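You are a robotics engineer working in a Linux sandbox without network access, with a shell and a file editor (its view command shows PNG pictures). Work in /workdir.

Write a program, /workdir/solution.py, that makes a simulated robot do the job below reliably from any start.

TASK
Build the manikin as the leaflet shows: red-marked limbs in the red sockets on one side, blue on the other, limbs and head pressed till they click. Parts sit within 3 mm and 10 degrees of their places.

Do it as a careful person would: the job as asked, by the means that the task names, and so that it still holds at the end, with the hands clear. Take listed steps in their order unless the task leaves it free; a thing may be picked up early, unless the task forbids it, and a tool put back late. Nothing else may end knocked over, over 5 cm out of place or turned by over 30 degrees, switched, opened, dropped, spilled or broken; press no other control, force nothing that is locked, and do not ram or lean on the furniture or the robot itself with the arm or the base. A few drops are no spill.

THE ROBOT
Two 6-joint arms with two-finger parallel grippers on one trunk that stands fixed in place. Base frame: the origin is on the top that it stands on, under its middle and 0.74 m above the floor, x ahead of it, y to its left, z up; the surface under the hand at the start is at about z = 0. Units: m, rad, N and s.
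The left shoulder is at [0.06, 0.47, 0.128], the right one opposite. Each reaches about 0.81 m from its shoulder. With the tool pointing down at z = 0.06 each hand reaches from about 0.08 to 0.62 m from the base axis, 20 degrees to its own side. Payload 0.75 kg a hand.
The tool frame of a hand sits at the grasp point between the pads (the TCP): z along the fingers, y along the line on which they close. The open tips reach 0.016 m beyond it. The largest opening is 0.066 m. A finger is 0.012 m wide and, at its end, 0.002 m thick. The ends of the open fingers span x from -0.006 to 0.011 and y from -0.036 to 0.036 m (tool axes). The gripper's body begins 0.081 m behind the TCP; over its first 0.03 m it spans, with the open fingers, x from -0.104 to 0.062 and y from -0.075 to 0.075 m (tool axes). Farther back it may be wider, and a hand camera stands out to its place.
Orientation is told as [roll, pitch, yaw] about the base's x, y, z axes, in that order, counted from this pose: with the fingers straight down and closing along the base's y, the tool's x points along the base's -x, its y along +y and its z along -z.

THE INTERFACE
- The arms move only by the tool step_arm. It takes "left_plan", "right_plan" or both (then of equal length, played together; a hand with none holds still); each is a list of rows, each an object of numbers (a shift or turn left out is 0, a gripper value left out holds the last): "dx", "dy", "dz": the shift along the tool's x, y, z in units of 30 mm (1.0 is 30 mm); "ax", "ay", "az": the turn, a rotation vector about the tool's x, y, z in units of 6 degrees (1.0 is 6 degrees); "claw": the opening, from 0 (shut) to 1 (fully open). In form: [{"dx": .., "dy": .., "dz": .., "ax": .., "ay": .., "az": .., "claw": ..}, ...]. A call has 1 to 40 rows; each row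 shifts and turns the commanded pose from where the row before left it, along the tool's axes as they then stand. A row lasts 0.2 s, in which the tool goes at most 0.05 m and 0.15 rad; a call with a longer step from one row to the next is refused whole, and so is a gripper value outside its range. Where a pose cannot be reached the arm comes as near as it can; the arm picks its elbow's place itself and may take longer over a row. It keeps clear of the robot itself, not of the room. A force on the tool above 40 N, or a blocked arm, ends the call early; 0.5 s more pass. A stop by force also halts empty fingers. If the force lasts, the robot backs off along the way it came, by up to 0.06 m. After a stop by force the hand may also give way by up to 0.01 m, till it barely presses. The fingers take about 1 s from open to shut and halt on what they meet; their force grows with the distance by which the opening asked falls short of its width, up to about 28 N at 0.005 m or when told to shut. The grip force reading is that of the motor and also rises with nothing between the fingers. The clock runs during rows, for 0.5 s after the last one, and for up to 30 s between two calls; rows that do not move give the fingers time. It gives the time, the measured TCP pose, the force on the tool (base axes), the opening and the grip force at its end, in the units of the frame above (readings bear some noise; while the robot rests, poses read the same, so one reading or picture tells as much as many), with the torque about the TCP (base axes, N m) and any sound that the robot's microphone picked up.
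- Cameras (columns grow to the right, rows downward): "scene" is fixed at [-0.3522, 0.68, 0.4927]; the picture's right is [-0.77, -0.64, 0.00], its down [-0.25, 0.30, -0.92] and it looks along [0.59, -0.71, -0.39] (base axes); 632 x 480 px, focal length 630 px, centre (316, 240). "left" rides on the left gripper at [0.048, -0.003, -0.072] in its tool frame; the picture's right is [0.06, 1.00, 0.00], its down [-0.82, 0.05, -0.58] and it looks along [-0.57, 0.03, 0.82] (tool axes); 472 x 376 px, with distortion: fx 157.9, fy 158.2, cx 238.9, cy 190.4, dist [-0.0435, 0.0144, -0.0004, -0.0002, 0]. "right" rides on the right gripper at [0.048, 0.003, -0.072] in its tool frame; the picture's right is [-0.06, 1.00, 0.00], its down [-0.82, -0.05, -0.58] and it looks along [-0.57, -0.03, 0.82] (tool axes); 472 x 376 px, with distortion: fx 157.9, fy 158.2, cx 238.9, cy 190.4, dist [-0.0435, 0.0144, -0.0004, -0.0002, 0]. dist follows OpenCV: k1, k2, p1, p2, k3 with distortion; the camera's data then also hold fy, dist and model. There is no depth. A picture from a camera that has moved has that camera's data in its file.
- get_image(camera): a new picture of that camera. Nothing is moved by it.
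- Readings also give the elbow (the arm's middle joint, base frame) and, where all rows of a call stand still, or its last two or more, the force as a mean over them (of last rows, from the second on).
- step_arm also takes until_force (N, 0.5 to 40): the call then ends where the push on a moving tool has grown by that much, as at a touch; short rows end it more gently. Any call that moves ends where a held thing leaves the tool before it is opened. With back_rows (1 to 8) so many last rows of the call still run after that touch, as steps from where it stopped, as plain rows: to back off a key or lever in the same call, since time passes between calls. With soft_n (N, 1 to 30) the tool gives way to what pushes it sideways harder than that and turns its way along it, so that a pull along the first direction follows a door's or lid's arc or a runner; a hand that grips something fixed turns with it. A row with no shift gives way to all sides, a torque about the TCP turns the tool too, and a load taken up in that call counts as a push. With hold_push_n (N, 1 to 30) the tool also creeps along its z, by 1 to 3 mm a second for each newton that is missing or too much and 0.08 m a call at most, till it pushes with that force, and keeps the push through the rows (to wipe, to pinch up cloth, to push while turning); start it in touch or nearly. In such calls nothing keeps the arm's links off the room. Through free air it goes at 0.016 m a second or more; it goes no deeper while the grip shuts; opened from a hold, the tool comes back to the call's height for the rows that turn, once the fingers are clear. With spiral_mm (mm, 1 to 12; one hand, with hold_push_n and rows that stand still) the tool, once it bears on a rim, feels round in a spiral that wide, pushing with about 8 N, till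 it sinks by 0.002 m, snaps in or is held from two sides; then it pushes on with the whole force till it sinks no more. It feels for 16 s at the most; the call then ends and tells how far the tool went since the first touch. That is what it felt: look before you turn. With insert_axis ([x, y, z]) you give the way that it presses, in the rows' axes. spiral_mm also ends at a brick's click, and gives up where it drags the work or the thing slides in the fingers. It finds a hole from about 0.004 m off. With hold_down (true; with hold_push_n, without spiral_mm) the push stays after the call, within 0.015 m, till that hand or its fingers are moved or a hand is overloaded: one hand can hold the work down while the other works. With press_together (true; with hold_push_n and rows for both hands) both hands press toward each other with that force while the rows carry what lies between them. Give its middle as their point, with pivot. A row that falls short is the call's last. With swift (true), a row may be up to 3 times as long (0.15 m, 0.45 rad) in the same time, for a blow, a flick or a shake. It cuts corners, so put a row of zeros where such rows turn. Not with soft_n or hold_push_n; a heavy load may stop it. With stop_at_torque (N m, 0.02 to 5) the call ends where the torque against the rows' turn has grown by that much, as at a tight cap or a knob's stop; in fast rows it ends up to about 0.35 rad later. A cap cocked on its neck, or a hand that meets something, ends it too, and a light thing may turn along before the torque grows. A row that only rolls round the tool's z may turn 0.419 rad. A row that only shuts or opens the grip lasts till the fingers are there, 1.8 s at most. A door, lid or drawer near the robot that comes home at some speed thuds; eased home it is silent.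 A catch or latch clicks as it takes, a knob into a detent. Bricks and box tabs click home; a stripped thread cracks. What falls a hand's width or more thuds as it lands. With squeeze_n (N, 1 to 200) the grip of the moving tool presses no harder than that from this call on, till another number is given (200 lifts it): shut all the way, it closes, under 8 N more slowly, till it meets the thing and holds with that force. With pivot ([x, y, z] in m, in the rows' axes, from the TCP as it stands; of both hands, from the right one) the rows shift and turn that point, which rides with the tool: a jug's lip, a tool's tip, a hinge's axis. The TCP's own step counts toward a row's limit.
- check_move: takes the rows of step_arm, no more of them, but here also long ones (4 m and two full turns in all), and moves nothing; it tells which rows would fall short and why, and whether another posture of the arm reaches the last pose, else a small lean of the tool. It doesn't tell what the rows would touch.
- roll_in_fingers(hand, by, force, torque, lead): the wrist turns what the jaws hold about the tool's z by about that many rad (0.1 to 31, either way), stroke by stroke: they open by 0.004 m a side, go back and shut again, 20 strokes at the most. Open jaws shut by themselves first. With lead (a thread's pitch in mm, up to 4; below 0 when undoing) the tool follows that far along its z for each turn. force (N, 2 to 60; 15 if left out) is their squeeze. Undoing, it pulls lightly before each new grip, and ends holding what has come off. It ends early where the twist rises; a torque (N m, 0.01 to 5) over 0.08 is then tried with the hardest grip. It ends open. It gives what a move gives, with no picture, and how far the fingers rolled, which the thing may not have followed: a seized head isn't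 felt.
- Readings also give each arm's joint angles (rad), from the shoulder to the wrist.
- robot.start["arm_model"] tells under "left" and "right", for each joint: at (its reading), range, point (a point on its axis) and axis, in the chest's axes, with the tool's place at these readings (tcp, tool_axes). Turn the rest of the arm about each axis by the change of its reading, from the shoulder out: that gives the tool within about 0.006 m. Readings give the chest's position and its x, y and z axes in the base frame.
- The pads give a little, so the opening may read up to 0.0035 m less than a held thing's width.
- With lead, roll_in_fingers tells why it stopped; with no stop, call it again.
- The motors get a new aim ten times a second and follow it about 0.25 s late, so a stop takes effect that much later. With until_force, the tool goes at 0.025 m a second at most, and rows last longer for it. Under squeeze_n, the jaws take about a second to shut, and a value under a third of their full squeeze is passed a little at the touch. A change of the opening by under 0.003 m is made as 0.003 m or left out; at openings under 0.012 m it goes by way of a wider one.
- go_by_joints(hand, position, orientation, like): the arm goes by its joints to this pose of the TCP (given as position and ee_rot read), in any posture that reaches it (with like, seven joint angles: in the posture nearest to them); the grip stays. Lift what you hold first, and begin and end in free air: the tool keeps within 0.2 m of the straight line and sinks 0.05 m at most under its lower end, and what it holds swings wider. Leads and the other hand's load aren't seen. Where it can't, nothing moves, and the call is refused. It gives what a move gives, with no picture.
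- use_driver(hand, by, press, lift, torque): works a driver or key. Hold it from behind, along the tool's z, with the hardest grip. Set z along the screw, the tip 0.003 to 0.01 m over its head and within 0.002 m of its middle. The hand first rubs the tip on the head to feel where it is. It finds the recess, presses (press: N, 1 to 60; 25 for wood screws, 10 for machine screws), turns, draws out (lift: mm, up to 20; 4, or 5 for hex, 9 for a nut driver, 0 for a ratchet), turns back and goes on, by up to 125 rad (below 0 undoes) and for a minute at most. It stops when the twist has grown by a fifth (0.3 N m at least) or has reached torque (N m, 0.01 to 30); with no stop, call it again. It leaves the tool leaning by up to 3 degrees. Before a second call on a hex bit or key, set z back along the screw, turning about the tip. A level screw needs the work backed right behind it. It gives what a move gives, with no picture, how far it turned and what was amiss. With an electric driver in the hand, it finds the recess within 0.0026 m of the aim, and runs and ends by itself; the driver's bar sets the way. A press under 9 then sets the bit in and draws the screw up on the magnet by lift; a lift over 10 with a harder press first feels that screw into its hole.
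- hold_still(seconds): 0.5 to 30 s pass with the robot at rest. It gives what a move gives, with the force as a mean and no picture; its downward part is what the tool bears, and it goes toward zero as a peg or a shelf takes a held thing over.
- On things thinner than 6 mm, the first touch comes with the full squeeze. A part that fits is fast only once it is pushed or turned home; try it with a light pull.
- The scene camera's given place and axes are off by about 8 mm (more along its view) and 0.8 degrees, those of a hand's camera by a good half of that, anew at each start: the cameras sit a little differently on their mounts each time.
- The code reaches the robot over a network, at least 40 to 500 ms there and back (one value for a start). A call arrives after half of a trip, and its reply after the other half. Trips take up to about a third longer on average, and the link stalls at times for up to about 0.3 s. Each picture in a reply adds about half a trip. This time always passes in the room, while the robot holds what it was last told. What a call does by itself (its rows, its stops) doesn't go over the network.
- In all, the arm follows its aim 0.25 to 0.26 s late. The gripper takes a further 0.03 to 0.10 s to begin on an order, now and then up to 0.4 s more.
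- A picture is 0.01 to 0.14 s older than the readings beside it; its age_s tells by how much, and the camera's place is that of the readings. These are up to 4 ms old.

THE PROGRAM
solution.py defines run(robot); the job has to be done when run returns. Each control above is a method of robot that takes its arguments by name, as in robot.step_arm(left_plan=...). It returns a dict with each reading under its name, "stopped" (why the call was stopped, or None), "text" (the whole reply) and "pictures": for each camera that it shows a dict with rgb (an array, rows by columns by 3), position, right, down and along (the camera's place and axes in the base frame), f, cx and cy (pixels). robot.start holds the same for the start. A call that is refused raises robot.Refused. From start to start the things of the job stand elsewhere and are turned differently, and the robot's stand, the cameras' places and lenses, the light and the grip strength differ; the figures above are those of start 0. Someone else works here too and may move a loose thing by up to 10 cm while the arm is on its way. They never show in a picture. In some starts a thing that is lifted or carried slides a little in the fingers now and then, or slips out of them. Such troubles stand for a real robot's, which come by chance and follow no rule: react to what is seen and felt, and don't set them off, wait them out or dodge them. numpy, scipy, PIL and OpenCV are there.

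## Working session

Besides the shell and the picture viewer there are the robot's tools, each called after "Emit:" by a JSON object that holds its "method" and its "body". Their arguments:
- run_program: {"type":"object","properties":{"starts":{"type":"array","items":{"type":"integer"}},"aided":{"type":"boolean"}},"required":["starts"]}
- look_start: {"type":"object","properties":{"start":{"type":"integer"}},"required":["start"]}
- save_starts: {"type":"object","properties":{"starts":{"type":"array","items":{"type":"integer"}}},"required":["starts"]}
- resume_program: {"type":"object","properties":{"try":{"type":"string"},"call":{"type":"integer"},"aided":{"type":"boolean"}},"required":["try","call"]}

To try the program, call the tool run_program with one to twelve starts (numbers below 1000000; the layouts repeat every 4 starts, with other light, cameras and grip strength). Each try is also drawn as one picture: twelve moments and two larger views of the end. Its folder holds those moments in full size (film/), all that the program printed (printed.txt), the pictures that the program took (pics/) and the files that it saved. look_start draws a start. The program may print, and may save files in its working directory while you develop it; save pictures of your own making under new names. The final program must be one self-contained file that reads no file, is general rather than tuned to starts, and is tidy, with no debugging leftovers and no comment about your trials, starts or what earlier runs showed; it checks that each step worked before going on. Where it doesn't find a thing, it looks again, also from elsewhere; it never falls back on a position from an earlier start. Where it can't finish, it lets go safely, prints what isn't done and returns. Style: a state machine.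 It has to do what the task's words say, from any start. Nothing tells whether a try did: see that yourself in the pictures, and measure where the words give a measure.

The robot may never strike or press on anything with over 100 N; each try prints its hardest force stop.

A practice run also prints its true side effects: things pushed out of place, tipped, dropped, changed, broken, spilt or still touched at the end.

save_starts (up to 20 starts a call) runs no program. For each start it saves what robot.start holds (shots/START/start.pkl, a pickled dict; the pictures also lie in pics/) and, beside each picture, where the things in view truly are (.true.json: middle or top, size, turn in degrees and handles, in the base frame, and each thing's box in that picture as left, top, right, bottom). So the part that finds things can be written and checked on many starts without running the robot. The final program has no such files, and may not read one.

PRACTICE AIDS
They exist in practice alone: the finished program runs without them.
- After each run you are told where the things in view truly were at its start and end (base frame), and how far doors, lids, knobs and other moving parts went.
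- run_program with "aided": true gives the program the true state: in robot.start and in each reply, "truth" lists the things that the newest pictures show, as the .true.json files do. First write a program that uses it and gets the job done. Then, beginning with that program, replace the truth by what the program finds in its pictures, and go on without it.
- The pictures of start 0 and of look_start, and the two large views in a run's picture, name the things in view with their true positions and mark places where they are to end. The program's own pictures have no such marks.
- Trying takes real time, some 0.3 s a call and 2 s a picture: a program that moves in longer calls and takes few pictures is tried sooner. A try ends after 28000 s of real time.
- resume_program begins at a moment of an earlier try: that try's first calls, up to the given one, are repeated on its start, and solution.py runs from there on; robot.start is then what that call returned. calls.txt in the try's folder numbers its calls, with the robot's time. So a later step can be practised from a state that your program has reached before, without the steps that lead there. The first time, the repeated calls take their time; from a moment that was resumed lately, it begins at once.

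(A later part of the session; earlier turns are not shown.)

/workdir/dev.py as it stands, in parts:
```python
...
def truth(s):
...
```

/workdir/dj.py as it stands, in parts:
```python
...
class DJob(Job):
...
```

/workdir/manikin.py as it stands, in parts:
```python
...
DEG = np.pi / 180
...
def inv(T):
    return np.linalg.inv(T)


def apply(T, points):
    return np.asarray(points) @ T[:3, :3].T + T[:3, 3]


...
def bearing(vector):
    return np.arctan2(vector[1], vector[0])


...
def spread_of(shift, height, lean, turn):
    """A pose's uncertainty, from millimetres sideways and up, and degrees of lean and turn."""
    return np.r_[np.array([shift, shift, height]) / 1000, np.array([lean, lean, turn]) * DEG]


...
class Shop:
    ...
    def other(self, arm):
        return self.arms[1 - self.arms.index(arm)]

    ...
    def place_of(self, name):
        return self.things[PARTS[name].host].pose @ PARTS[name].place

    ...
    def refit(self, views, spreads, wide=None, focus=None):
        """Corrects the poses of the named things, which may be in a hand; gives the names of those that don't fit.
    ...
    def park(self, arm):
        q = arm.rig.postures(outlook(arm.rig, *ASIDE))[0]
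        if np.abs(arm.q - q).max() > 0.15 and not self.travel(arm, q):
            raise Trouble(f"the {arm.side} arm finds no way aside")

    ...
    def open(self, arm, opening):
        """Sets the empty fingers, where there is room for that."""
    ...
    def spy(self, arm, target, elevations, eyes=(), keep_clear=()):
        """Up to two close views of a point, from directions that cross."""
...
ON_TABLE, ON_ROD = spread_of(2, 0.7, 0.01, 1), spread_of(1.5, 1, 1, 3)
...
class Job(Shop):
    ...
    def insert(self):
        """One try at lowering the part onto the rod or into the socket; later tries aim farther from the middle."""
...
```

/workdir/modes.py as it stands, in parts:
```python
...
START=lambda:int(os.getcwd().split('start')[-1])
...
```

```bash
cd /workdir && for f in runs/02[89]_*/out.txt runs/031_*/out.txt; do echo "== $f"; awk '/^#[0-9]+ square/{p=1} p' $f | cut -c1-220 | head -24; done | head -230
```

```text
== runs/028_start28/out.txt
== runs/028_start29/out.txt
== runs/028_start30/out.txt
== runs/028_start31/out.txt
== runs/028_start32/out.txt
== runs/028_start33/out.txt
== runs/028_start34/out.txt
== runs/028_start35/out.txt
== runs/029_start36/out.txt
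#1187 square red arm t2217 real2720 w24.4 
   fit chest 1194 0.25/71 [0.2 0.1 0.2 -0.1 0.3 0.6] vs truth [-0.1 0.7 1.2] yaw -1 tilt 0.4/0
   fit stand 1194 0.29/101 [0.4 0.8 0. -0. -0. -0.2] vs truth [-0.3 0.9 0.6] yaw -1 tilt 0.0/0
   askew 1.5 truth 1
    settle 3 [-0.6 -0.1 -0.9 0.  0.1 -0.1]
   fit chest 1200 0.31/146 [-0. -0.2 -0.8 0.8 -0.2 -0.7] vs truth [-0.3 0.1 0.4] yaw -0 tilt 1.1/0
   fit stand 1200 0.29/89 [-0.1 -0.2 0.2 -0. -0.  0.1] vs truth [-0.4 0.7 0.8] yaw -1 tilt 0.0/0
   askew 0.8 truth 0
    move #1201 l [-1.7 -0. -0.6 0.3 0.3 -0.1] F [-1.4 -2.7 -6. ] w66.0 
#1201 finish red arm t2249 real2744 w66.0 
END ['red leg', 'blue leg', 'pelvis', 'waist', 'chest', 'neck', 'head', 'blue arm', 'red arm'] []
== runs/029_start37/out.txt
#838 square red arm t1355 real1793 w0.0 
   fit chest 849 0.33/80 [1.1 1.2 0.  0.1 0.5 -0.8] vs truth [-0.9 1.4 2. ] yaw 3 tilt 0.4/1
   fit stand 849 0.39/91 [-2.3 0.6 -0.1 0. -0. -0.2] vs truth [-0.8 0.3 1.3] yaw -0 tilt 0.0/0
   askew 4.5 truth 1
    settle 2 [-0.4 0.1 0.3 0.1 0.  0. ]
   fit chest 854 0.31/135 [0.  0.2 -0.3 0. -0.5 -1.8] vs truth [-1.1 1.6 1.7] yaw 3 tilt 0.8/0
   fit stand 854 0.39/92 [-0.4 0.2 -0.  0. -0. -0.2] vs truth [-1.2 0.5 1.3] yaw -0 tilt 0.0/0
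   askew 2.9 truth 0
    settle 2 [0.9 0.2 0.2 0.1 0.1 -0.3]
!!MOVED #857 red arm [0.279, 0.112, 0.299] -71.0 1 -> [0.284, 0.113, 0.3] -75.0 0
!!MOVED #857 blue arm [0.312, -0.006, 0.221] -71.0 0 -> [0.308, -0.007, 0.22] -75.0 0
   fit chest 859 0.30/131 [0.3 0.2 -0.  0.2 0.3 -3.8] vs truth [-0.6 1.7 1.7] yaw 3 tilt 0.6/0
   fit stand 859 0.37/87 [0.1 0.2 -0.1 -0. -0.  0. ] vs truth [-1.1 0.6 1.2] yaw -0 tilt 0.0/0
   askew -0.9 truth -4
    move #860 l [0.1 -1.4 -0.8 -0.2 0.1 -0.1] F [1. -0.4 -4.6] w65.5 
#860 finish red arm t1392 real1829 w65.5 
END ['red leg', 'blue leg', 'pelvis', 'waist', 'chest', 'neck', 'head', 'blue arm', 'red arm'] []
== runs/029_start38/out.txt
#1105 square red arm t2046 real2741 w0.0 
   fit chest 1116 0.30/84 [-0.7 0.5 0.3 0.8 0.5 1.6] vs truth [-0.  1.7 0.5] yaw -2 tilt 1.5/1
   fit stand 1116 0.36/104 [-0.7 -0.3 -0.  0.  0.  0.7] vs truth [-0.1 1.1 -0.1] yaw -2 tilt 0.0/0
   askew -1.3 truth -1
    settle 1 [1.1 -0.2 0.3 -0.3 -0. -0.2]
   fit chest 1120 0.34/145 [-0.2 -0.  0.  0. -0.1 -0.3] vs truth [-0.2 1.6 0.5] yaw -2 tilt 1.4/1
   fit stand 1120 0.39/101 [-0.5 0. -0. -0.  0.  0.3] vs truth [-0.6 1.1 -0.1] yaw -1 tilt 0.0/0
   askew -2.0 truth -1
    settle 2 [-0.4 -0.2 0.3 -0.1 -0.2 0.1]
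   fit chest 1125 0.35/134 [-0.2 0.3 0.1 0.4 -0.  2.7] vs truth [-0.5 1.8 0.5] yaw -2 tilt 1.0/0
   fit stand 1125 0.37/100 [0. -0.3 -0.  0.  0.  0.2] vs truth [-0.5 0.8 -0.1] yaw -1 tilt 0.0/0
   askew 0.5 truth 1
    move #1126 l [-0.8 -0.8 1. -0.1 -0.1 -0.4] F [-0.6 -1.8 -4.1] w65.7 
#1126 finish red arm t2089 real2780 w65.7 
END ['red leg', 'blue leg', 'pelvis', 'waist', 'chest', 'neck', 'head', 'blue arm', 'red arm'] []
== runs/029_start39/out.txt
#959 square red arm t1750 real2152 w24.1 
   fit chest 966 0.35/81 [-1.1 1.1 0.3 0.4 0.5 -0.6] vs truth [-5. -0.8 2.2] yaw -1 tilt 0.6/0
   fit stand 966 0.39/92 [-0.5 0.5 0.  0. -0. -0.2] vs truth [-4.4 -1.6 1.6] yaw -1 tilt 0.0/0
   askew 3.8 truth 4
    settle 1 [0.1 0.4 0. -0.1 -0.4 -0. ]
   fit chest 970 0.35/143 [-0.1 -0.4 -0.6 0.2 -0.3 -1.8] vs truth [-5.3 -0.3 1.7] yaw -2 tilt 1.0/0
   fit stand 970 0.38/91 [-0.4 0.3 0.1 0. -0. -0.3] vs truth [-4.8 -1.3 1.7] yaw -1 tilt 0.0/0
   askew 2.3 truth 3
    settle 2 [0.  0.1 0.8 -0.2 -0.1 -0.1]
!!MOVED #973 red arm [0.284, 0.085, 0.3] -94.0 0 -> [0.288, 0.085, 0.3] -97.0 0
!!MOVED #973 blue arm [0.276, -0.036, 0.22] -91.0 0 -> [0.272, -0.035, 0.22] -94.0 0
   fit chest 975 0.38/142 [0.1 0.2 0.1 0.4 -0.1 -3.4] vs truth [-5.2 -0.2 1.8] yaw -2 tilt 1.3/0
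   fit stand 975 0.39/79 [0.1 0.3 -0. -0. -0. -0.3] vs truth [-4.7 -0.9 1.7] yaw -1 tilt 0.0/0
   askew -0.8 truth 0
    move #976 l [1. -0.6 -4.  0.5 -0.1 -0.6] F [-0.3 -1.2 -5.3] w66.0 
#976 finish red arm t1785 real2183 w66.0 
END ['red leg', 'blue leg', 'pelvis', 'waist', 'chest', 'neck', 'head', 'blue arm', 'red arm'] []
== runs/029_start40/out.txt
#714 square red arm t1118 real1491 w0.0 
   fit chest 725 0.37/85 [-0.4 0.6 0.7 0.7 0.2 -0.7] vs truth [1.1 0.1 1.8] yaw 1 tilt 1.0/1
   fit stand 725 0.39/87 [-1.5 1.2 -0.1 -0. -0.  0. ] vs truth [1.1 -0.  0.9] yaw 0 tilt 0.0/0
   askew 1.6 truth 1
    settle 1 [-0.1 -0.1 1.1 0.3 0.3 0.2]
   fit chest 729 0.39/151 [-0.2 -0.2 0.2 -0.1 -0.5 -0.6] vs truth [0.7 -0.  2. ] yaw 0 tilt 1.0/1
   fit stand 729 0.38/77 [-0.4 0.3 -0.1 0. -0.  0. ] vs truth [0.8 0.3 0.8] yaw 0 tilt 0.0/0
   askew 0.9 truth 1
    move #730 l [-2. -0.5 -1.4 -0.1 0.5 -0.4] F [-1.9 -2.5 -5.7] w65.9 
#730 finish red arm t1148 real1521 w65.9 
END ['red leg', 'blue leg', 'pelvis', 'waist', 'chest', 'neck', 'head', 'blue arm', 'red arm'] []
== runs/029_start41/out.txt
#1224 square red arm t1885 real2610 w24.2 
   fit chest 1231 0.37/84 [0.4 1.8 0.3 0.4 -0. -1. ] vs truth [0.1 1.6 1.8] yaw 2 tilt 0.9/0
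   fit stand 1231 0.38/96 [0.8 1.2 -0.1 -0. -0. -1. ] vs truth [0.2 2.4 1. ] yaw 1 tilt 0.0/0
   askew -0.2 truth -1
    move #1232 l [0.2 -0.2 -1.3 0.2 0.1 0.3] F [-0.3 2.7 -5. ] w66.0 
#1232 finish red arm t1901 real2624 w66.0 
END ['red leg', 'blue leg', 'pelvis', 'waist', 'chest', 'neck', 'head', 'blue arm', 'red arm'] []
== runs/029_start42/out.txt
#826 square red arm t1223 real1760 w0.0 
   fit chest 837 0.26/84 [-1.9 1.5 0.6 0.1 -0.5 -4.9] vs truth [2.5 2.3 1.2] yaw 0 tilt 0.1/0
   fit stand 837 0.31/94 [-1.8 1.2 -0.2 -0.  0.  0.2] vs truth [2.2 1.2 0.3] yaw 0 tilt 0.0/0
   askew -7.3 truth -7
    settle 2 [0.2 0.7 0.4 -0.2 -0.1 0.1]
!!MOVED #840 red arm [0.254, 0.043, 0.3] -102.0 0 -> [0.25, 0.043, 0.3] -98.0 0
!!MOVED #840 blue arm [0.221, -0.074, 0.22] -102.0 0 -> [0.225, -0.075, 0.22] -99.0 0
   fit chest 842 0.29/130 [-1.2 -0.8 -0.6 -0.1 0.9 4.8] vs truth [1.7 1.5 0.6] yaw 1 tilt 1.0/0
   fit stand 842 0.33/99 [-0.7 0.6 -0. -0.  0.  0.1] vs truth [1.5 1.9 0.3] yaw 0 tilt 0.0/0
   askew -2.6 truth -3
    settle 2 [-0.  0.1 -0.  0. -0.1 -0. ]
   fit chest 847 0.26/127 [-0.3 0.6 0.1 -0.2 0.  2.8] vs truth [1.4 1.3 0.7] yaw 1 tilt 1.1/0
   fit stand 847 0.34/101 [-0.  0.3 0. -0.  0.  0.1] vs truth [1.5 2.1 0.3] yaw 1 tilt 0.0/0
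   askew 0.1 truth 0
    move #848 l [0. -1.5 1.4 -0.3 -0.1 -0.1] F [0.5 -2.4 -2.6] w65.9 
#848 finish red arm t1259 real1798 w65.9 
END ['red leg', 'blue leg', 'pelvis', 'waist', 'chest', 'neck', 'head', 'blue arm', 'red arm'] []
== runs/029_start43/out.txt
#1073 square red arm t2139 real2501 w0.0 
   fit chest 1083 0.35/77 [0.7 0.4 -0.  0.3 -0.  0.1] vs truth [-3.8 -2.3 2. ] yaw 1 tilt 0.2/1
   fit stand 1083 0.35/98 [-0.6 0.7 -0.1 0. -0. -0.5] vs truth [-3.8 -1.6 1.7] yaw 0 tilt 0.0/0
   askew -0.4 truth -1
    move #1084 l [-1.5 0.6 0. -0.1 -0. -0.1] F [-4.8 3.2 -5.6] w65.8 
#1084 finish red arm t2164 real2522 w0.0 
END ['red leg', 'blue leg', 'pelvis', 'waist', 'chest', 'neck', 'head', 'blue arm', 'red arm'] []
== runs/031_start44/out.txt
#865 square red arm t1375 real1557 w24.3 
   fit chest 873 0.31/73 [0.6 0.3 0.3 0.4 -0.8 2.4] vs truth [0.7 0.3 1.3] yaw 0 tilt 0.9/0
   fit stand 873 0.34/97 [0.1 0.7 -0. -0. -0.  0.3] vs truth [2. -0.3 1.1] yaw -1 tilt 0.0/0
   askew -3.2 truth -5
    settle 3 [-0.3 -0.1 0.1 -0.2 0. -0.3]
   fit chest 879 0.31/130 [-0.4 0.5 -0.7 0.  0.5 1. ] vs truth [0.6 0.8 0.6] yaw 1 tilt 0.6/0
   fit stand 879 0.33/106 [-0.3 0.1 0.1 -0. -0.  0. ] vs truth [1.8 -0.2 1.2] yaw -1 tilt 0.0/0
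   askew -2.3 truth -5
    settle 2 [-0.1 -0.1 -0.2 0.  0.  0.3]
!!MOVED #882 red arm [0.223, 0.141, 0.3] -92.0 0 -> [0.219, 0.141, 0.3] -89.0 0
   fit chest 884 0.34/126 [-0.2 -0.1 0.2 -0.  0.2 3.4] vs truth [1.4 -0.3 0.8] yaw 1 tilt 0.5/0
   fit stand 884 0.34/108 [0.2 -0.  0.1 -0. -0.  0.1] vs truth [2. -0.2 1.3] yaw -1 tilt 0.0/0
   askew 0.9 truth -1
    move #885 l [-1.7 0.2 -2.4 0.3 0.5 0.1] F [-2.1 -2. -5.4] w65.8 
#885 finish red arm t1415 real1586 w65.8 
END ['red leg', 'blue leg', 'pelvis', 'waist', 'chest', 'neck', 'head', 'blue arm', 'red arm'] []
== runs/031_start45/out.txt
#693 square red arm t1056 real1264 w0.0 
   fit chest 703 0.36/71 [1.1 0.7 0.5 1.3 -0.1 -0.6] vs truth [0.8 0.2 1.9] yaw 1 tilt 0.7/0
   fit stand 703 0.34/91 [-1.2 1.1 -0.1 -0. -0. -0.1] vs truth [0.9 0.8 1.9] yaw -1 tilt 0.0/0
   askew -3.4 truth -5
    settle 3 [0.2 -0.6 -0.  0.1 0.1 -0.2]
   fit chest 709 0.36/129 [0. -0.6 -0.5 -0.1 0.1 1.6] vs truth [0.8 0.7 1.3] yaw 0 tilt 0.6/0
   fit stand 709 0.38/89 [0.1 0.2 -0. -0. -0. -0.1] vs truth [1. 1. 1.9] yaw -1 tilt 0.0/0
   askew -1.7 truth -3
    settle 3 [-2. -0.4 0.2 -0. -0.1 -0.2]
   fit chest 715 0.34/126 [-0.5 0.2 -0.4 0.2 0.2 3. ] vs truth [0.5 -0.2 1. ] yaw 1 tilt 0.8/0
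   fit stand 715 0.35/91 [-0.1 -0.1 -0. -0. -0. -0.1] vs truth [0.9 0.9 1.8] yaw -1 tilt 0.0/0
   askew 1.4 truth -1
    settle 3 [0.5 -2.  2. -0.4 -0.1 -0.1]
   fit chest 721 0.33/128 [0.2 0.1 -0.1 0.1 0.2 -0. ] vs truth [0.8 -0.1 0.9] yaw 1 tilt 1.0/0
   fit stand 721 0.37/90 [-0.  0.3 0.1 -0. -0. -0.2] vs truth [0.8 1.2 2. ] yaw -1 tilt 0.0/0
   askew 1.5 truth -1
    settle 2 [-0.1 0.3 -1.3 0.1 0.3 -0.5]
    move #726 l [0.6 -0.5 -1.1 0.4 0.2 -0.1] F [0.8 -1.3 -5.6] w65.9 
#726 finish red arm t1104 real1306 w0.0 
END ['red leg', 'blue leg', 'pelvis', 'waist', 'chest', 'neck', 'head', 'blue arm', 'red arm'] []
== runs/031_start46/out.txt
#731 square red arm t1222 real1404 w24.5 
   fit chest 737 0.37/79 [0.1 0.6 0.1 0.7 -0.7 -1.8] vs truth [-0.7 1.3 0.5] yaw -1 tilt 0.7/1
   fit stand 737 0.35/91 [0.2 0.6 -0.2 -0.  0. -0.2] vs truth [-0.7 0.9 0.3] yaw 1 tilt 0.0/0
   askew -1.4 truth 1
    settle 1 [-0.3 -0.1 -1.5 0.1 0.4 0.4]
   fit chest 741 0.38/137 [-0.3 -0.6 -0.6 0.1 1.  1.3] vs truth [-0.5 0.7 -0.1] yaw -0 tilt 0.4/1
   fit stand 741 0.35/94 [0.2 -0.2 -0.1 -0.  0. -0.1] vs truth [-0.5 0.7 0.2] yaw 1 tilt 0.0/0
   askew -0.1 truth 1
    move #742 l [0.2 -1.  0.4 -0.1 -0. -0.2] F [0. -1.5 -4.8] w65.9 
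#742 finish red arm t1246 real1423 w65.9 
END ['red leg', 'blue leg', 'pelvis', 'waist', 'chest', 'neck', 'head', 'blue arm', 'red arm'] ['the blue leg is not pressed home']
== runs/031_start47/out.txt
#1089 square red arm t1819 real2044 w24.3 
   fit chest 1096 0.38/83 [-0.1 0.1 0.2 0.2 0.9 -1.2] vs truth [-3.9 -1.6 2.1] yaw -1 tilt 0.7/0
   fit stand 1096 0.39/94 [0.3 -0.1 -0.  0. -0.  0.2] vs truth [-4.2 -2.  1.4] yaw -0 tilt 0.0/0
   askew -3.7 truth -3
    settle 1 [0.4 0.3 1.6 -0.2 -0.3 0.3]
!!MOVED #1098 red arm [0.291, 0.083, 0.3] -99.0 0 -> [0.287, 0.083, 0.3] -96.0 0
!!MOVED #1098 blue arm [0.269, -0.036, 0.22] -96.0 0 -> [0.273, -0.037, 0.22] -93.0 0
   fit chest 1100 0.38/140 [-0.4 -0.4 -0.3 0.4 -0.4 2.9] vs truth [-4.4 -2.2 1.7] yaw -1 tilt 1.0/0
   fit stand 1100 0.36/88 [-0.2 -0.1 0.1 0. -0.  0.1] vs truth [-4.4 -2.1 1.5] yaw -0 tilt 0.0/0
   askew -0.9 truth 0
    move #1101 l [-1.7 -1.6 -0.8 0.5 0.1 0.2] F [0. -2.8 -4.1] w65.9 
#1101 finish red arm t1840 real2061 w65.9 
END ['red leg', 'blue leg', 'pelvis', 'waist', 'chest', 'neck', 'head', 'blue arm', 'red arm'] []
== runs/031_start48/out.txt
#1104 square red arm t2296 real2334 w24.1 
   fit chest 1112 0.36/85 [-0.1 -0.2 0.1 -0.1 0.4 0.5] vs truth [0.5 0.1 1.7] yaw -1 tilt 0.6/1
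   fit stand 1112 0.40/97 [0. -0.3 0.1 -0. -0. -0. ] vs truth [0.7 -0.7 1.3] yaw -0 tilt 0.0/0
   askew -1.5 truth -1
    settle 2 [-0.4 -0.9 0.2 -0.1 -0.2 0.1]
   fit chest 1117 0.39/138 [-0.2 -0.6 -0.2 -0.1 0.1 0.3] vs truth [0.3 -0.5 1.5] yaw -1 tilt 0.5/1
   fit stand 1117 0.38/103 [-0.  0.1 -0.1 -0. -0.  0.1] vs truth [0.7 -0.6 1.3] yaw -0 tilt 0.0/0
   askew -1.3 truth -1
    settle 1 [0. -0.1 -0.4 -0.1 -0.2 0.1]
   fit chest 1121 0.38/134 [-0.2 0.1 -0.2 0.1 0.2 2.1] vs truth [0.3 -0.5 1.3] yaw -1 tilt 0.5/1
   fit stand 1121 0.38/99 [-0. -0.2 -0. -0. -0.  0.1] vs truth [0.6 -0.7 1.2] yaw -0 tilt 0.0/0
   askew 0.7 truth 1
    move #1122 l [-1.6 -0.6 -1.1 0.2 0.3 -0.3] F [-1.6 -1.1 -5. ] w65.9 
#1122 finish red arm t2339 real2367 w65.9 
END ['red leg', 'blue leg', 'pelvis', 'waist', 'chest', 'neck', 'head', 'blue arm', 'red arm'] []
== runs/031_start49/out.txt
== runs/031_start50/out.txt
#1596 square red arm t3124 real3295 w24.2 
   fit chest 1604 0.29/78 [-0.1 1.2 0.3 1.4 -0.6 1. ] vs truth [0.1 1.4 0.1] yaw -0 tilt 0.5/0
   fit stand 1604 0.36/95 [0.1 -0.2 -0.1 0.  0. -0.1] vs truth [0.6 0.8 -0.8] yaw -0 tilt 0.0/0
   askew -1.2 truth -1
    settle 1 [0.6 0.8 0. -0.1 -0.1 0.2]
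   fit chest 1608 0.33/136 [-0.2 -0.8 -0.9 0.3 -0.2 0.2] vs truth [-0.2 0.4 -0.8] yaw -0 tilt 0.7/0
   fit stand 1608 0.37/102 [-0.2 -0.1 0. -0.  0. -0.1] vs truth [0.4 0.7 -0.8] yaw -0 tilt 0.0/0
   askew -0.9 truth -1
    move #1609 l [0.6 -1.5 -2.9 0.5 0.7 -0.2] F [0. -1.2 -4.3] w66.0 
#1609 finish red arm t3163 real3320 w66.0 
END ['red leg', 'blue leg', 'pelvis', 'waist', 'chest', 'neck', 'head', 'blue arm', 'red arm'] []
== runs/031_start51/out.txt
```

```bash
cd /workdir && cat src/45_look.py && sed -n 1,200p src/40_grasp.py
```

```text
# ---------------------------------------------------------------- choosing where to look from

# Places of the left hand above all things, with its heading, tilt and spin; the right hand takes their mirror images.
OUTLOOKS = ((0.28, 0.22, 0.35, -140, -10, 0), (0.40, 0.34, 0.35, -170, -10, 0), (0.42, 0.50, 0.35, -80, 10, 0),
            (0.48, 0.44, 0.35, -90, 40, 40), (0.30, 0.46, 0.35, -70, 70, 40), (0.36, 0.48, 0.38, -20, 70, 20),
            (0.24, 0.36, 0.35, -70, 30, 60), (0.22, 0.10, 0.36, -50, 30, 0), (0.06, 0.10, 0.35, 60, -10, 40),
            (0.06, 0.04, 0.35, -30, 60, -60), (0.06, 0.08, 0.35, -40, 10, -40), (0.06, 0.30, 0.35, -60, 20, -20))
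ASIDE = (0.36, 0.49, 0.35, -100, 10, 0)
UNKNOWN = Thing("unknown", solids((cuboid((120, 620), (-330, 330), (0, 300)), "paper")), pose(), 0.015)


def outlook(rig, x, y, z, heading, tilt, spin):
    mirror = 1 if rig.side == "left" else -1
    return pose((x, mirror * y, z), aim(mirror * heading * DEG, tilt * DEG) @ rot(UP * mirror * spin * DEG))


def looking(rig, eye, target, swing=0.0):
    """The tool pose whose camera stands at the eye and sees the target clear of the fingers."""
    line = target - eye
    R = aim(bearing(line) + swing, np.arctan2(norm(line[:2]), -line[2]) - 12 * DEG)
    return pose(eye - R @ rig.mount[:3, 3], R)


def unhidden(eye, points, things):
    """Which of the points can be seen from the eye."""
    depth, seen = norm(points - eye), np.ones(len(points), bool)
    for thing in things:
        origin, rays = apply(inv(thing.pose), eye), unit(points - eye) @ thing.pose[:3, :3]
        for solid in thing.solids:
            seen &= solid.entry(origin, rays) > depth - 0.002
    return seen


def viewpoints(arm, room, points, things, distances, elevations, other_eyes=()):
    """Joint readings from which the points show, best first: near, unhidden, and across the other lines of sight."""
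    target, found = points.mean(0), []
    for distance, elevation, azimuth in product(distances, np.array(elevations) * DEG, np.arange(0, 360, 15) * DEG):
        line = np.r_[np.cos(elevation) * np.array([np.cos(azimuth), np.sin(azimuth)]), np.sin(elevation)]
        eye = target + distance * line
        across = min([min(norm(np.cross(line, unit(other - target))), 0.85) for other in other_eyes], default=1)
        options = [(q, swing) for swing in (0, -0.5, 0.5) for q in arm.rig.postures(looking(arm.rig, eye, target, swing))
                   if abs(q[4]) > 0.25 and across > 0.3]
        worth = across * np.sqrt(distances[0] / distance) * unhidden(eye, points, things).mean() ** 2 if options else 0
        found += [(worth - 0.1 * np.abs(q - arm.q) @ SWEEP - 0.2 * abs(swing), q) for q, swing in options if worth > 0.15]
    return (q for _, q in sorted(found, key=lambda entry: -entry[0]) if room.clearance(q) > 0.013)


# ---------------------------------------------------------------- choosing a grasp

SLACK = 0.005       # how much wider than a part the fingers leave it
BACK = pose((0, 0, -0.045))

# Ways to hold a part, in millimetres and degrees: a point between the pads, the part's width there, how far up the pads
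# that point lies, the fingers' headings and tilts about an axis of the part, and what clearance it is worth to avoid them.
Hold = namedtuple("Hold", "point width depth headings tilts cost axis", defaults=(0, UP))
Way = namedtuple("Way", "merit clearance postures")


class Grasp(namedtuple("Grasp", "tool width cost clearance final", defaults=(0.0, AMPLE, False))):
    """The tool's pose in the part's frame and the width between the pads; a final grasp places the part with that clearance."""

    @property
    def opening(self):
        """How wide the fingers come at the part."""
        return self.width + (0.018 if self.final else 0.011)


class Part:
    """How a part is taken and where it goes, in millimetres and degrees."""

    def __init__(self, name, host, place, rise, holds, spares, push, firm=16, give=9, entry=8, clicks=False, holder=None):
        self.name = name
        self.host, self.place = host, pose(np.array(place) / 1000)      # the place is in the host's frame
        self.rise = rise / 1000         # how far above its place it is just free
        self.holds = holds              # by these it is put in its place
        self.spares = spares            # by these it is only picked up or passed on
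        self.spot = np.array(push[0]) / 1000        # where it is pushed
        self.over, self.tilts = push[1:]            # how far the fingers reach over that spot, and their tilts
        self.firm = firm                # how many newtons it can be pressed with while it is held
        self.give = give / 1000         # how far the arm may be held back before the part counts as blocked
        self.entry = entry / 1000       # how deep it has to go to be surely in
        self.clicks, self.holder = clicks, holder
        self.turns = [flat_pose(0, 0, 0, a * DEG) for a in (range(0, 360, 15) if name in ROUND else [0])]

    @lru_cache
    def grasps(self, spare):
        """The grasps at which only the pads touch the part."""
        room, grasps = Room(None, [Thing(self.name, SHAPES[self.name], pose(UP))]), []
        for point, width, depth, headings, tilts, cost, axis in self.spares if spare else self.holds:
            for heading, tilt in product(headings, tilts):
                R = towards(axis) @ aim(heading * DEG, tilt * DEG)
                grasp = Grasp(pose((point - R @ (4, 0, depth)) / 1000, R), width / 1000, cost / 1000, final=not spare)
                holding, around, tool = room.having(grasp.width + 0.003), room.having(grasp.opening), pose(UP) @ grasp.tool
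                if holding.hand_clearance(tool) > 0 and around.hand_clearance(tool @ BACK) > 0.003:
                    grasps.append(grasp)
        return grasps

    def pushes(self):
        """Tool poses, in the part's frame, at which the underside of the shut fingers lies on it."""
        for heading, tilt in product(AROUND, self.tilts):
            R = aim(heading * DEG, tilt * DEG)
            yield pose(self.spot - R @ (10 + 0.19 * self.over, 0, 16 - self.over) / 1000, R)


def limb_holds(name, places):
    """Holds all round a limb, each given by a segment, the share of its length, the width there and a cost."""
    joints = JOINTS[name]
    return [Hold(joints[i] + share * (joints[i + 1] - joints[i]), width, 11, range(0, 360, 12), (-115, -90, -65, 65, 90, 115),
                 cost, joints[i + 1] - joints[i]) for i, share, width, cost in places]


def body_holds(hold, height=None):
    """A hold from all sides in its plane, and one by the top and the bottom."""
    tilts = range(-180, 180, 15)
    holds = [hold._replace(tilts=tilts)]
    return holds + [Hold((0, 0, height / 2), height, 8, (90, 270), tilts, axis=(1, 0, 0))] if height else holds


def askew_hold(hold, angle, width):
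    """A hold of an oval part that is turned to either side, for where the fingers have no room otherwise."""
    return hold._replace(width=width, headings=(-angle, angle, 180 - angle, 180 + angle), tilts=range(-75, 76, 15), cost=angle / 8)


AROUND = range(0, 360, 10)
ALONG_LEG = (0, 0.25, 16, 3), (0, 0.6, 20, 0), (1, 0, 18, 2), (1, 0.68, 25, 0), (1, 1, 22, 3)
ALONG_ARM = (0, 0, 19, 2), (0, 0.55, 16, 0), (1, 0.4, 15, 0), (2, 0.45, 14, 2)
# No leg is held with the rod between the fingers; across its bend the pads would swing the blue leg round.
RED_KNEE = Hold(JOINTS["red leg"][1], 18, 10, range(-110, 131, 10), (52, 60, 68, 76))
BLUE_KNEE = Hold(JOINTS["blue leg"][1], 18, 9, [*range(74, 135, 10), *range(254, 305, 10)], (45, 52, 60, 68), axis=(-15, 7, 113))
PELVIS = Hold((0, 0, 15), 39, 7, (0, 180), range(42, 62, 3))
WAIST = Hold((0, 0, 11), 34, 9, [0], (35, 42, 50))
CHEST = Hold((0, 0, 38), 42, 6, (0, 180), range(15, 65, 2))
NECK = Hold((0, 0, 10), 20, 10, [0], (20, 28, 36))
HEAD = Hold((0, 0, 23), 33, 7, [0], (20, 30, 40, 50))
LEVEL = dict(tilts=(60, 70, 80), cost=5)
PARTS = {part.name: part for part in (      # in the order of the leaflet
    Part("red leg", "stand", (-19.4, -4.5, 19.5), 12, [RED_KNEE], limb_holds("red leg", ALONG_LEG),
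         ((0.7, 3.5, 138.7), 7, [79]), firm=22, clicks=True, holder="red holder"),
    Part("blue leg", "stand", (34.1, -12.6, 19.5), 12, [BLUE_KNEE, BLUE_KNEE._replace(headings=range(0, 301, 10), cost=4)],
         limb_holds("blue leg", ALONG_LEG), ((-15.7, 12.9, 139.2), 7, [79]), firm=22, clicks=True, holder="blue holder"),
    Part("pelvis", "stand", (0, 0, 160.5), 136.5, [PELVIS],
         body_holds(PELVIS, 32) + [askew_hold(PELVIS, 25, 42.5), askew_hold(PELVIS, 45, 49)], ((14, 0, 32), 0, (40, 60))),
    Part("waist", "stand", (0, 0, 193), 104, [WAIST, WAIST._replace(**LEVEL)], body_holds(WAIST, 18), ((11, 0, 18), 0, (40, 60))),
    Part("chest", "stand", (0, 0, 211), 86, [CHEST],
         body_holds(CHEST, 58) + [askew_hold(CHEST, 25, 46)], ((11, 0, 57), 0, (40, 60))),
    Part("neck", "stand", (0, 0, 269), 28, [NECK, NECK._replace(**LEVEL)], body_holds(NECK, 15), ((8, 0, 15), 0, (40, 60))),
    Part("head", "stand", (0, 0, 284), 13, [HEAD, HEAD._replace(**LEVEL)], body_holds(HEAD),
         ((0, 0, 40), 12, [79]), firm=4, entry=3.5, clicks=True),
    Part("blue arm", "chest", (33.1, 0, 43), 14.5, [Hold((8.5, -1.7, 11), 19, 9, range(160, 201, 5), range(20, 71, 10))],
         limb_holds("blue arm", ALONG_ARM), ((8.5, -1.7, 19.1), 7, [79]), firm=10, give=6, clicks=True, holder="blue holder"),
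    Part("red arm", "chest", (-33.1, 0, 43), 14.5, [Hold((-2, -0.8, 11), 19, 9, range(-15, 16, 5), range(70, 101, 5))],
         limb_holds("red arm", ALONG_ARM), ((-2, -0.8, 19.3), 7, [79]), give=6, clicks=True, holder="red holder"))}
STOWED = {"red leg": pose((0.045, 0, 0.02)), "blue leg": pose((-0.045, 0, 0.02), rot((0, -0.04, 0))),       # in their holders
          "red arm": pose((-0.04, 0, 0.105), rot((0, -0.02, 0))), "blue arm": pose((0.04, 0, 0.105), rot((0, 0.02, 0)))}
FOREARM = [pose((-0.0545, 0, 0.049), aim(0, tilt * DEG)) @ pose((-0.004, 0, -0.008)) for tilt in range(50, 131, 20)]
FOREARM_WIDTH = 0.0145
NO_WAY = Way(-1.0, -1.0, None)


def clear_way(stops, grasp, enough=-1.0, tightest=0.0):
    """The better way through (room, tool pose) stops, if none is too tight and its merit is enough.

    The merit is the least clearance, less the grasp's cost and something for joints near a limit or a dead point.
    """
    best, rig, options = NO_WAY, stops[0][0].rig, []
    for _, tool in stops:
        options.append(rig.postures(tool))
        if not options[-1]:
            return NO_WAY
    for q in sorted(options[0], key=lambda q: abs(q[3])):
        way = [q]
        for choices in options[1:]:
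            way.append(min(choices, key=lambda q: np.abs(q - way[-1]).max()))
        way = np.array(way)
        bend, leeway = np.abs(way[:, 4]).min(), np.minimum(way - rig.limits[:, 0], rig.limits[:, 1] - way).min()
        if bend < 0.15 or np.abs(np.diff(way, axis=0)).max() > 0.8:
            continue
        cost = grasp.cost + 0.0002 * abs(q[3]) + np.maximum((0.7 - bend, 0.2 - leeway, 1 - way[:, 2].min()), 0) @ (0.003, 0.02, 0.008)
        least, needed = grasp.clearance, max(tightest, enough + cost, best.merit + cost)
        for (room, _), q in zip(stops, way):
            least = min(least, room.clearance(q)) if least > needed else least
        if least > needed:
            best = Way(least - cost, least, way)
    return best


def best_way(options, enough=-1.0, tightest=0.0):
    """Of several (label, stops, grasp), the label and the way with the most merit."""
    best = None, NO_WAY
    for label, stops, grasp in options:
        way = clear_way(stops, grasp, max(enough, best[1].merit), tightest)
        best = (label, way) if way.merit > best[1].merit else best
    return best


def beside(held, grasps, margin):
    """Those of the grasps by which a hand can take the part from the other hand, and that one can then draw back."""
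    giver = pose(UP) @ held.tool
    room = Room(None, hand_things(giver, held.width + SLACK) + [Thing("camera", HAND_CAMERA, giver, 0.012)])
    for grasp in grasps:
        holding, around, tool = room.having(grasp.width), room.having(grasp.opening), pose(UP) @ grasp.tool
        stops = (holding, tool), (around, tool), (around, tool @ BACK), (holding, shifted(tool, 0.03 * giver[:3, 2]))
        if all(space.hand_clearance(where) > margin for space, where in stops):
            yield grasp


def picking(room, where, grasp, lift):
    """Stops of taking a part, in a room without that part."""
    around, holding, tool = room.having(grasp.opening), room.having(grasp.width), where @ grasp.tool
    return [(around, between(tool, tool @ BACK, share)) for share in (1, 0.5, 0)] + [(holding, shifted(tool, UP * lift))]


def placing(room, tool, width, rise):
    """Stops of lowering a part to its place and leaving it, in a room without that part."""
    around, holding = room.having(width + SLACK), room.having(width)
    return ([(holding, shifted(tool, UP * height)) for height in np.linspace(rise + 0.015, 0.005, int(rise / 0.03) + 2)]
            + [(around, between(tool, tool @ BACK, share)) for share in (0, 0.5, 1)])
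```

```bash
cd /workdir && cat > /tmp/yw.py <<'E'
import glob,re,collections,numpy as np
S=collections.defaultdict(list)
for f in sorted(glob.glob('runs/02[89]_*/out.txt')+glob.glob('runs/031*/out.txt')):
    st=None;c=None;row=collections.defaultdict(list)
    for l in open(f):
        m=re.match(r'#\d+ (\w+) (.*?) ?t\d',l)
        if m: st=m.groups()
        m=re.match(r'   fit (chest|stand) (\S+) .*yaw (\S+) tilt',l)
        if m and st[1] in('red arm','blue arm'):
            if m[1]=='chest': c=float(m[3])
            elif c is not None: row[st].append((c,float(m[3])));c=None
    print(f[5:-8],*[f"{k[0][:2]}{k[1][0]}:"+','.join('%d/%d'%x for x in v[-1:]) for k,v in row.items()])
    for k,v in row.items(): S[k].append(v[-1])
for k,v in S.items():
    v=np.array(v); print(k,len(v),v.mean(0).round(2),v.std(0).round(2),(v[:,0]-v[:,1]).mean().round(2),(v[:,0]-v[:,1]).std().round(2))
E
python /tmp/yw.py
```

```text
028_start28 inb:0/0 chb:0/-1 inr:-1/-2 chr:-1/-2
028_start29 inb:1/0 prb:1/0 chb:0/1 inr:1/1 chr:1/0
028_start30 inb:3/0 prb:2/0 chb:0/0 inr:0/-1 chr:0/0
028_start31 inb:-1/-1 chb:0/-1 inr:0/-1 chr:-1/-3
028_start32 inb:1/0 prb:1/0 alb:1/0 chb:0/0 inr:0/-2 alr:0/-2 chr:0/-2
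028_start33 inb:1/2 chb:1/1 inr:1/1 alr:1/1 chr:1/2
028_start34 inb:1/-1 prb:1/-1 chb:0/0 inr:1/-4 prr:1/-4 chr:0/-4
028_start35 inb:0/-1 prb:0/-1 alb:1/-1 chb:0/-2 inr:-1/-2 chr:0/-1
029_start36 alb:1/-1 inb:1/-1 prb:1/-1 chb:2/-1 pub:1/-1 alr:0/-1 inr:0/-1 chr:-1/-1 sqr:0/-1
029_start37 alb:1/0 inb:1/0 prb:0/0 chb:1/1 pub:0/1 alr:1/1 inr:2/1 prr:2/1 chr:4/0 pur:2/1 sqr:3/0
029_start38 alb:1/0 inb:1/0 prb:1/0 chb:1/0 pub:0/0 alr:-3/-2 inr:-1/-2 prr:-1/-2 chr:-4/-2 pur:-1/-2 sqr:-2/-1
029_start39 alb:1/-1 inb:1/-1 prb:1/-1 chb:0/-1 pub:1/0 alr:1/0 inr:0/0 prr:0/0 chr:0/0 sqr:-2/-1
029_start40 alb:0/0 inb:0/0 prb:0/0 chb:0/0 pub:1/0 alr:0/1 inr:0/1 prr:-1/1 chr:2/0 pur:1/1 sqr:0/0
029_start41 alb:1/1 inb:1/1 prb:0/1 chb:0/2 pub:1/2 alr:0/2 inr:0/2 chr:2/2 sqr:2/1
029_start42 alb:1/0 inb:0/0 chb:2/0 alr:1/0 inr:1/0 prr:3/0 chr:3/0 pur:-1/0 sqr:1/1
029_start43 alb:0/0 inb:0/0 prb:0/0 chb:1/0 pub:2/0 alr:0/0 inr:0/0 prr:0/0 chr:1/1 pur:0/1 sqr:1/0
031_start44 alb:1/-1 inb:1/-1 prb:0/-1 chb:2/-1 pub:0/-1 alr:-1/-1 inr:0/-1 chr:-2/-2 sqr:1/-1
031_start45 alb:1/-1 inb:1/-1 chb:1/-1 alr:0/-1 inr:1/-1 prr:0/-1 chr:1/-1 pur:0/-1 sqr:1/-1
031_start46 alb:0/1 inb:1/1 chb:2/1 alr:0/1 inr:0/1 chr:0/1 sqr:0/1
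031_start47 alb:0/0 inb:0/0 prb:-2/0 chb:0/0 alr:0/0 inr:0/0 chr:-1/0 sqr:-1/0
031_start48 alb:1/0 inb:0/0 prb:0/0 chb:1/0 pub:0/0 alr:0/0 inr:-1/0 chr:-2/0 sqr:-1/0
031_start49
031_start50 alb:1/0 inb:1/0 prb:0/0 chb:0/0 pub:0/0 alr:-1/0 inr:-1/0 prr:0/0 chr:-1/0 sqr:0/0
031_start51
('insert', 'blue arm') 22 [ 0.68 -0.14] [0.76 0.76] 0.82 0.98
('check', 'blue arm') 22 [ 0.64 -0.09] [0.77 0.9 ] 0.73 1.17
('insert', 'red arm') 22 [ 0.09 -0.45] [0.79 1.37] 0.55 1.41
('check', 'red arm') 22 [ 0.09 -0.55] [1.73 1.47] 0.64 1.69
('press', 'blue arm') 16 [ 0.38 -0.25] [0.86 0.56] 0.62 1.11
('align', 'blue arm') 16 [ 0.75 -0.19] [0.43 0.63] 0.94 0.9
('align', 'red arm') 16 [-0.06 -0.06] [0.97 1.09] 0.0 1.0
('press', 'red arm') 9 [ 0.44 -0.56] [1.26 1.5 ] 1.0 1.89
('push', 'blue arm') 10 [0.6 0.1] [0.66 0.83] 0.5 1.02
('square', 'red arm') 14 [ 0.21 -0.14] [1.37 0.74] 0.36 1.29
('push', 'red arm') 6 [0.17 0.  ] [1.07 1.15] 0.17 0.9
```

```bash
cd /workdir && cat >> modes.py <<'E'
def sq_exp(robot,run,n):
    s=DJob(robot,(run,n)); s.state='square'; base={k:t.pose for k,t in s.things.items()}; G={}
    tgt=apply(s.things['chest'].pose,np.array([0,0,.05]))
    def ev(label,views):
        for k,T in base.items(): s.things[k].pose=T
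        s.refit(views,{"chest":ON_ROD,"stand":ON_TABLE},spread_of(.7,.7,.7,4))
        print('EV',label,'%.1f'%(bearing((inv(s.place_of("chest"))@s.things["chest"].pose)[:3,0])/DEG),s.R.truth['chest']['yaw']-s.R.truth['stand']['yaw'])
        for k,T in base.items(): s.things[k].pose=T
    for el in((10,25),(45,60)):
        for arm in s.arms:
            s.park(s.other(arm)); G[arm.side,el]=s.spy(arm,tgt,el); ev((arm.side,el),G[arm.side,el])
        ev(('both',el),G['left',el]+G['right',el])
    ev('all',sum(G.values(),[]))
    print('TRUTH',{k:(t['centre'],t['yaw']) for k,t in s.R.truth.items() if k in('stand','chest','red arm','blue arm')})
E
cat > solution.py <<'E'
import sys; sys.path.insert(0,'/workdir')
from modes import *
T={37:('029_start37',838),38:('029_start38',1105),41:('029_start41',1224),44:('031_start44',865),45:('031_start45',693),46:('031_start46',731)}
def run(robot): sq_exp(robot,*T[START()])
E
ls runs/029_start37/ck/838.pkl runs/031_start44/ck/865.pkl runs/031_start45/ck/693.pkl runs/031_start46/ck/731.pkl; ls runs | tail -30 | tr '\n' ' '
```

```text
runs/029_start37/ck/838.pkl
runs/031_start44/ck/865.pkl
runs/031_start45/ck/693.pkl
runs/031_start46/ck/731.pkl
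029_start37 029_start38 029_start39 029_start40 029_start41 029_start42 029_start43 030_start0 031_start44 031_start45 031_start46 031_start47 031_start48 031_start49 031_start50 031_start51 032_start21 032_start24 032_start29 032_start38 032_start43 032_start46 033_start52 033_start53 033_start54 033_start55 033_start56 033_start57 033_start58 033_start59 
```

Emit:
{"method": "resume_program", "body": {"try": "029_start37", "call": 838, "aided": true}}

```text
start 37: the program ran to its end; ended at 1370 s after 4 calls; force stops 0; side effects: none; picture: runs/034_start37/film.png
truly, at the start (base frame, m): manikin stand middle [0.299, 0.053, 0.149], turned -72.0 degrees; manikin pelvis middle [0.15, 0.027, 0.016], turned -83.0 degrees; manikin chest middle [0.039, 0.165, 0.029], turned -53.0 degrees; manikin neck middle [0.131, -0.047, 0.008], turned -103.0 degrees; straight manikin leg middle [0.332, 0.247, 0.084], turned -69.0 degrees; bent manikin leg middle [0.338, -0.088, 0.084], turned -121.0 degrees; raised manikin arm middle [0.293, 0.356, 0.15], turned -69.0 degrees; hanging manikin arm middle [0.267, -0.188, 0.07], turned -121.0 degrees; manikin head middle [0.048, -0.128, 0.02], turned -117.0 degrees; limb holder middle [0.306, -0.135, 0.053], turned -121.0 degrees; leaflet middle [0.532, 0.031, 0.133], turned -88.0 degrees; limb holder middle [0.318, 0.29, 0.053], turned -69.0 degrees
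truly, at the end (base frame, m): manikin stand middle [0.299, 0.053, 0.149], turned -72.0 degrees; manikin pelvis middle [0.299, 0.052, 0.177], turned -72.0 degrees; manikin waist ball middle [0.299, 0.052, 0.202], turned -23.0 degrees; manikin chest middle [0.299, 0.052, 0.24], turned -71.0 degrees; manikin neck middle [0.299, 0.053, 0.277], turned 18.0 degrees; straight manikin leg middle [0.287, 0.069, 0.084], turned -74.0 degrees; bent manikin leg middle [0.297, 0.025, 0.084], turned -74.0 degrees; raised manikin arm middle [0.278, 0.111, 0.299], turned -70.0 degrees; hanging manikin arm middle [0.313, -0.006, 0.221], turned -69.0 degrees; manikin head middle [0.299, 0.053, 0.304], turned 51.0 degrees; limb holder middle [0.318, 0.29, 0.053], turned -69.0 degrees
```

```bash
cd /workdir; cat runs/034_start37/out.txt | head -40; cat runs/034_start37/printed.txt; cat runs/034_start37/calls.txt | tail -5
```

```text
   fit chest  0.00/0 [0. 0. 0. 0. 0. 0.] vs truth [-2.2 0.3 1.9] yaw 4 tilt 0.7/1
   fit stand  0.00/0 [0. 0. 0. 0. 0. 0.] vs truth [1.5 -0.3 1.4] yaw 0 tilt 0.0/0
EV ('left', (10, 25)) 5.1 1.0
   fit chest  0.00/0 [0. 0. 0. 0. 0. 0.] vs truth [-2.2 0.3 1.9] yaw 4 tilt 0.7/1
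   fit stand  0.00/0 [0. 0. 0. 0. 0. 0.] vs truth [1.5 -0.3 1.4] yaw 0 tilt 0.0/0
EV ('right', (10, 25)) 5.1 1.0
   fit chest  0.00/0 [0. 0. 0. 0. 0. 0.] vs truth [-2.2 0.3 1.9] yaw 4 tilt 0.7/1
   fit stand  0.00/0 [0. 0. 0. 0. 0. 0.] vs truth [1.5 -0.3 1.4] yaw 0 tilt 0.0/0
EV ('both', (10, 25)) 5.1 1.0
   fit chest  0.00/0 [0. 0. 0. 0. 0. 0.] vs truth [-2.2 0.3 1.9] yaw 4 tilt 0.7/1
   fit stand  0.00/0 [0. 0. 0. 0. 0. 0.] vs truth [1.5 -0.3 1.4] yaw 0 tilt 0.0/0
EV ('left', (45, 60)) 5.1 1.0
   fit chest  0.00/0 [0. 0. 0. 0. 0. 0.] vs truth [-2.2 0.3 1.9] yaw 4 tilt 0.7/1
   fit stand  0.00/0 [0. 0. 0. 0. 0. 0.] vs truth [1.5 -0.3 1.4] yaw 0 tilt 0.0/0
EV ('right', (45, 60)) 5.1 1.0
   fit chest  0.00/0 [0. 0. 0. 0. 0. 0.] vs truth [-2.2 0.3 1.9] yaw 4 tilt 0.7/1
   fit stand  0.00/0 [0. 0. 0. 0. 0. 0.] vs truth [1.5 -0.3 1.4] yaw 0 tilt 0.0/0
EV ('both', (45, 60)) 5.1 1.0
   fit chest  0.00/0 [0. 0. 0. 0. 0. 0.] vs truth [-2.2 0.3 1.9] yaw 4 tilt 0.7/1
   fit stand  0.00/0 [0. 0. 0. 0. 0. 0.] vs truth [1.5 -0.3 1.4] yaw 0 tilt 0.0/0
EV all 5.1 1.0
TRUTH {'stand': ([0.299, 0.053, 0.149], -72.0), 'chest': ([0.299, 0.052, 0.24], -71.0), 'red arm': ([0.278, 0.111, 0.299], -70.0), 'blue arm': ([0.313, -0.006, 0.221], -69.0)}
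838 1355.7 s get_image
839 1357.3 s step_arm
840 1366.0 s step_arm
841 1368.2 s step_arm
842 1370.0 s step_arm
```

```bash
cd /workdir && sed -i "s/np.array(\[0,0,.05\]))/np.array([0,0,.118]))/; s/for el in((10,25),(45,60)):/for el in((-15,0),(20,35),(55,70)):/" modes.py && tail -14 modes.py
```

```text
def sq_exp(robot,run,n):
    s=DJob(robot,(run,n)); s.state='square'; base={k:t.pose for k,t in s.things.items()}; G={}
    tgt=apply(s.things['chest'].pose,np.array([0,0,.118]))
    def ev(label,views):
        for k,T in base.items(): s.things[k].pose=T
        s.refit(views,{"chest":ON_ROD,"stand":ON_TABLE},spread_of(.7,.7,.7,4))
        print('EV',label,'%.1f'%(bearing((inv(s.place_of("chest"))@s.things["chest"].pose)[:3,0])/DEG),s.R.truth['chest']['yaw']-s.R.truth['stand']['yaw'])
        for k,T in base.items(): s.things[k].pose=T
    for el in((-15,0),(20,35),(55,70)):
        for arm in s.arms:
            s.park(s.other(arm)); G[arm.side,el]=s.spy(arm,tgt,el); ev((arm.side,el),G[arm.side,el])
        ev(('both',el),G['left',el]+G['right',el])
    ev('all',sum(G.values(),[]))
    print('TRUTH',{k:(t['centre'],t['yaw']) for k,t in s.R.truth.items() if k in('stand','chest','red arm','blue arm')})
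```

Emit:
{"method": "resume_program", "body": {"try": "029_start37", "call": 838, "aided": true}}

```text
start 37: the program ran to its end; ended at 1480 s after 42 calls; force stops 0; side effects: none; picture: runs/035_start37/film.png
truly, at the start (base frame, m): manikin stand middle [0.299, 0.053, 0.149], turned -72.0 degrees; manikin pelvis middle [0.15, 0.027, 0.016], turned -83.0 degrees; manikin chest middle [0.039, 0.165, 0.029], turned -53.0 degrees; manikin neck middle [0.131, -0.047, 0.008], turned -103.0 degrees; straight manikin leg middle [0.332, 0.247, 0.084], turned -69.0 degrees; bent manikin leg middle [0.338, -0.088, 0.084], turned -121.0 degrees; raised manikin arm middle [0.293, 0.356, 0.15], turned -69.0 degrees; hanging manikin arm middle [0.267, -0.188, 0.07], turned -121.0 degrees; manikin head middle [0.048, -0.128, 0.02], turned -117.0 degrees; limb holder middle [0.306, -0.135, 0.053], turned -121.0 degrees; leaflet middle [0.532, 0.031, 0.133], turned -88.0 degrees; limb holder middle [0.318, 0.29, 0.053], turned -69.0 degrees
truly, at the end (base frame, m): manikin stand middle [0.299, 0.053, 0.149], turned -72.0 degrees; manikin pelvis middle [0.299, 0.052, 0.177], turned -72.0 degrees; manikin waist ball middle [0.299, 0.052, 0.202], turned -23.0 degrees; manikin chest middle [0.299, 0.052, 0.24], turned -71.0 degrees; manikin neck middle [0.299, 0.053, 0.277], turned 18.0 degrees; straight manikin leg middle [0.287, 0.069, 0.084], turned -74.0 degrees; bent manikin leg middle [0.297, 0.025, 0.084], turned -74.0 degrees; raised manikin arm middle [0.278, 0.111, 0.299], turned -70.0 degrees; hanging manikin arm middle [0.313, -0.006, 0.221], turned -69.0 degrees; manikin head middle [0.299, 0.053, 0.304], turned 51.0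 degrees; limb holder middle [0.318, 0.29, 0.053], turned -69.0 degrees
```

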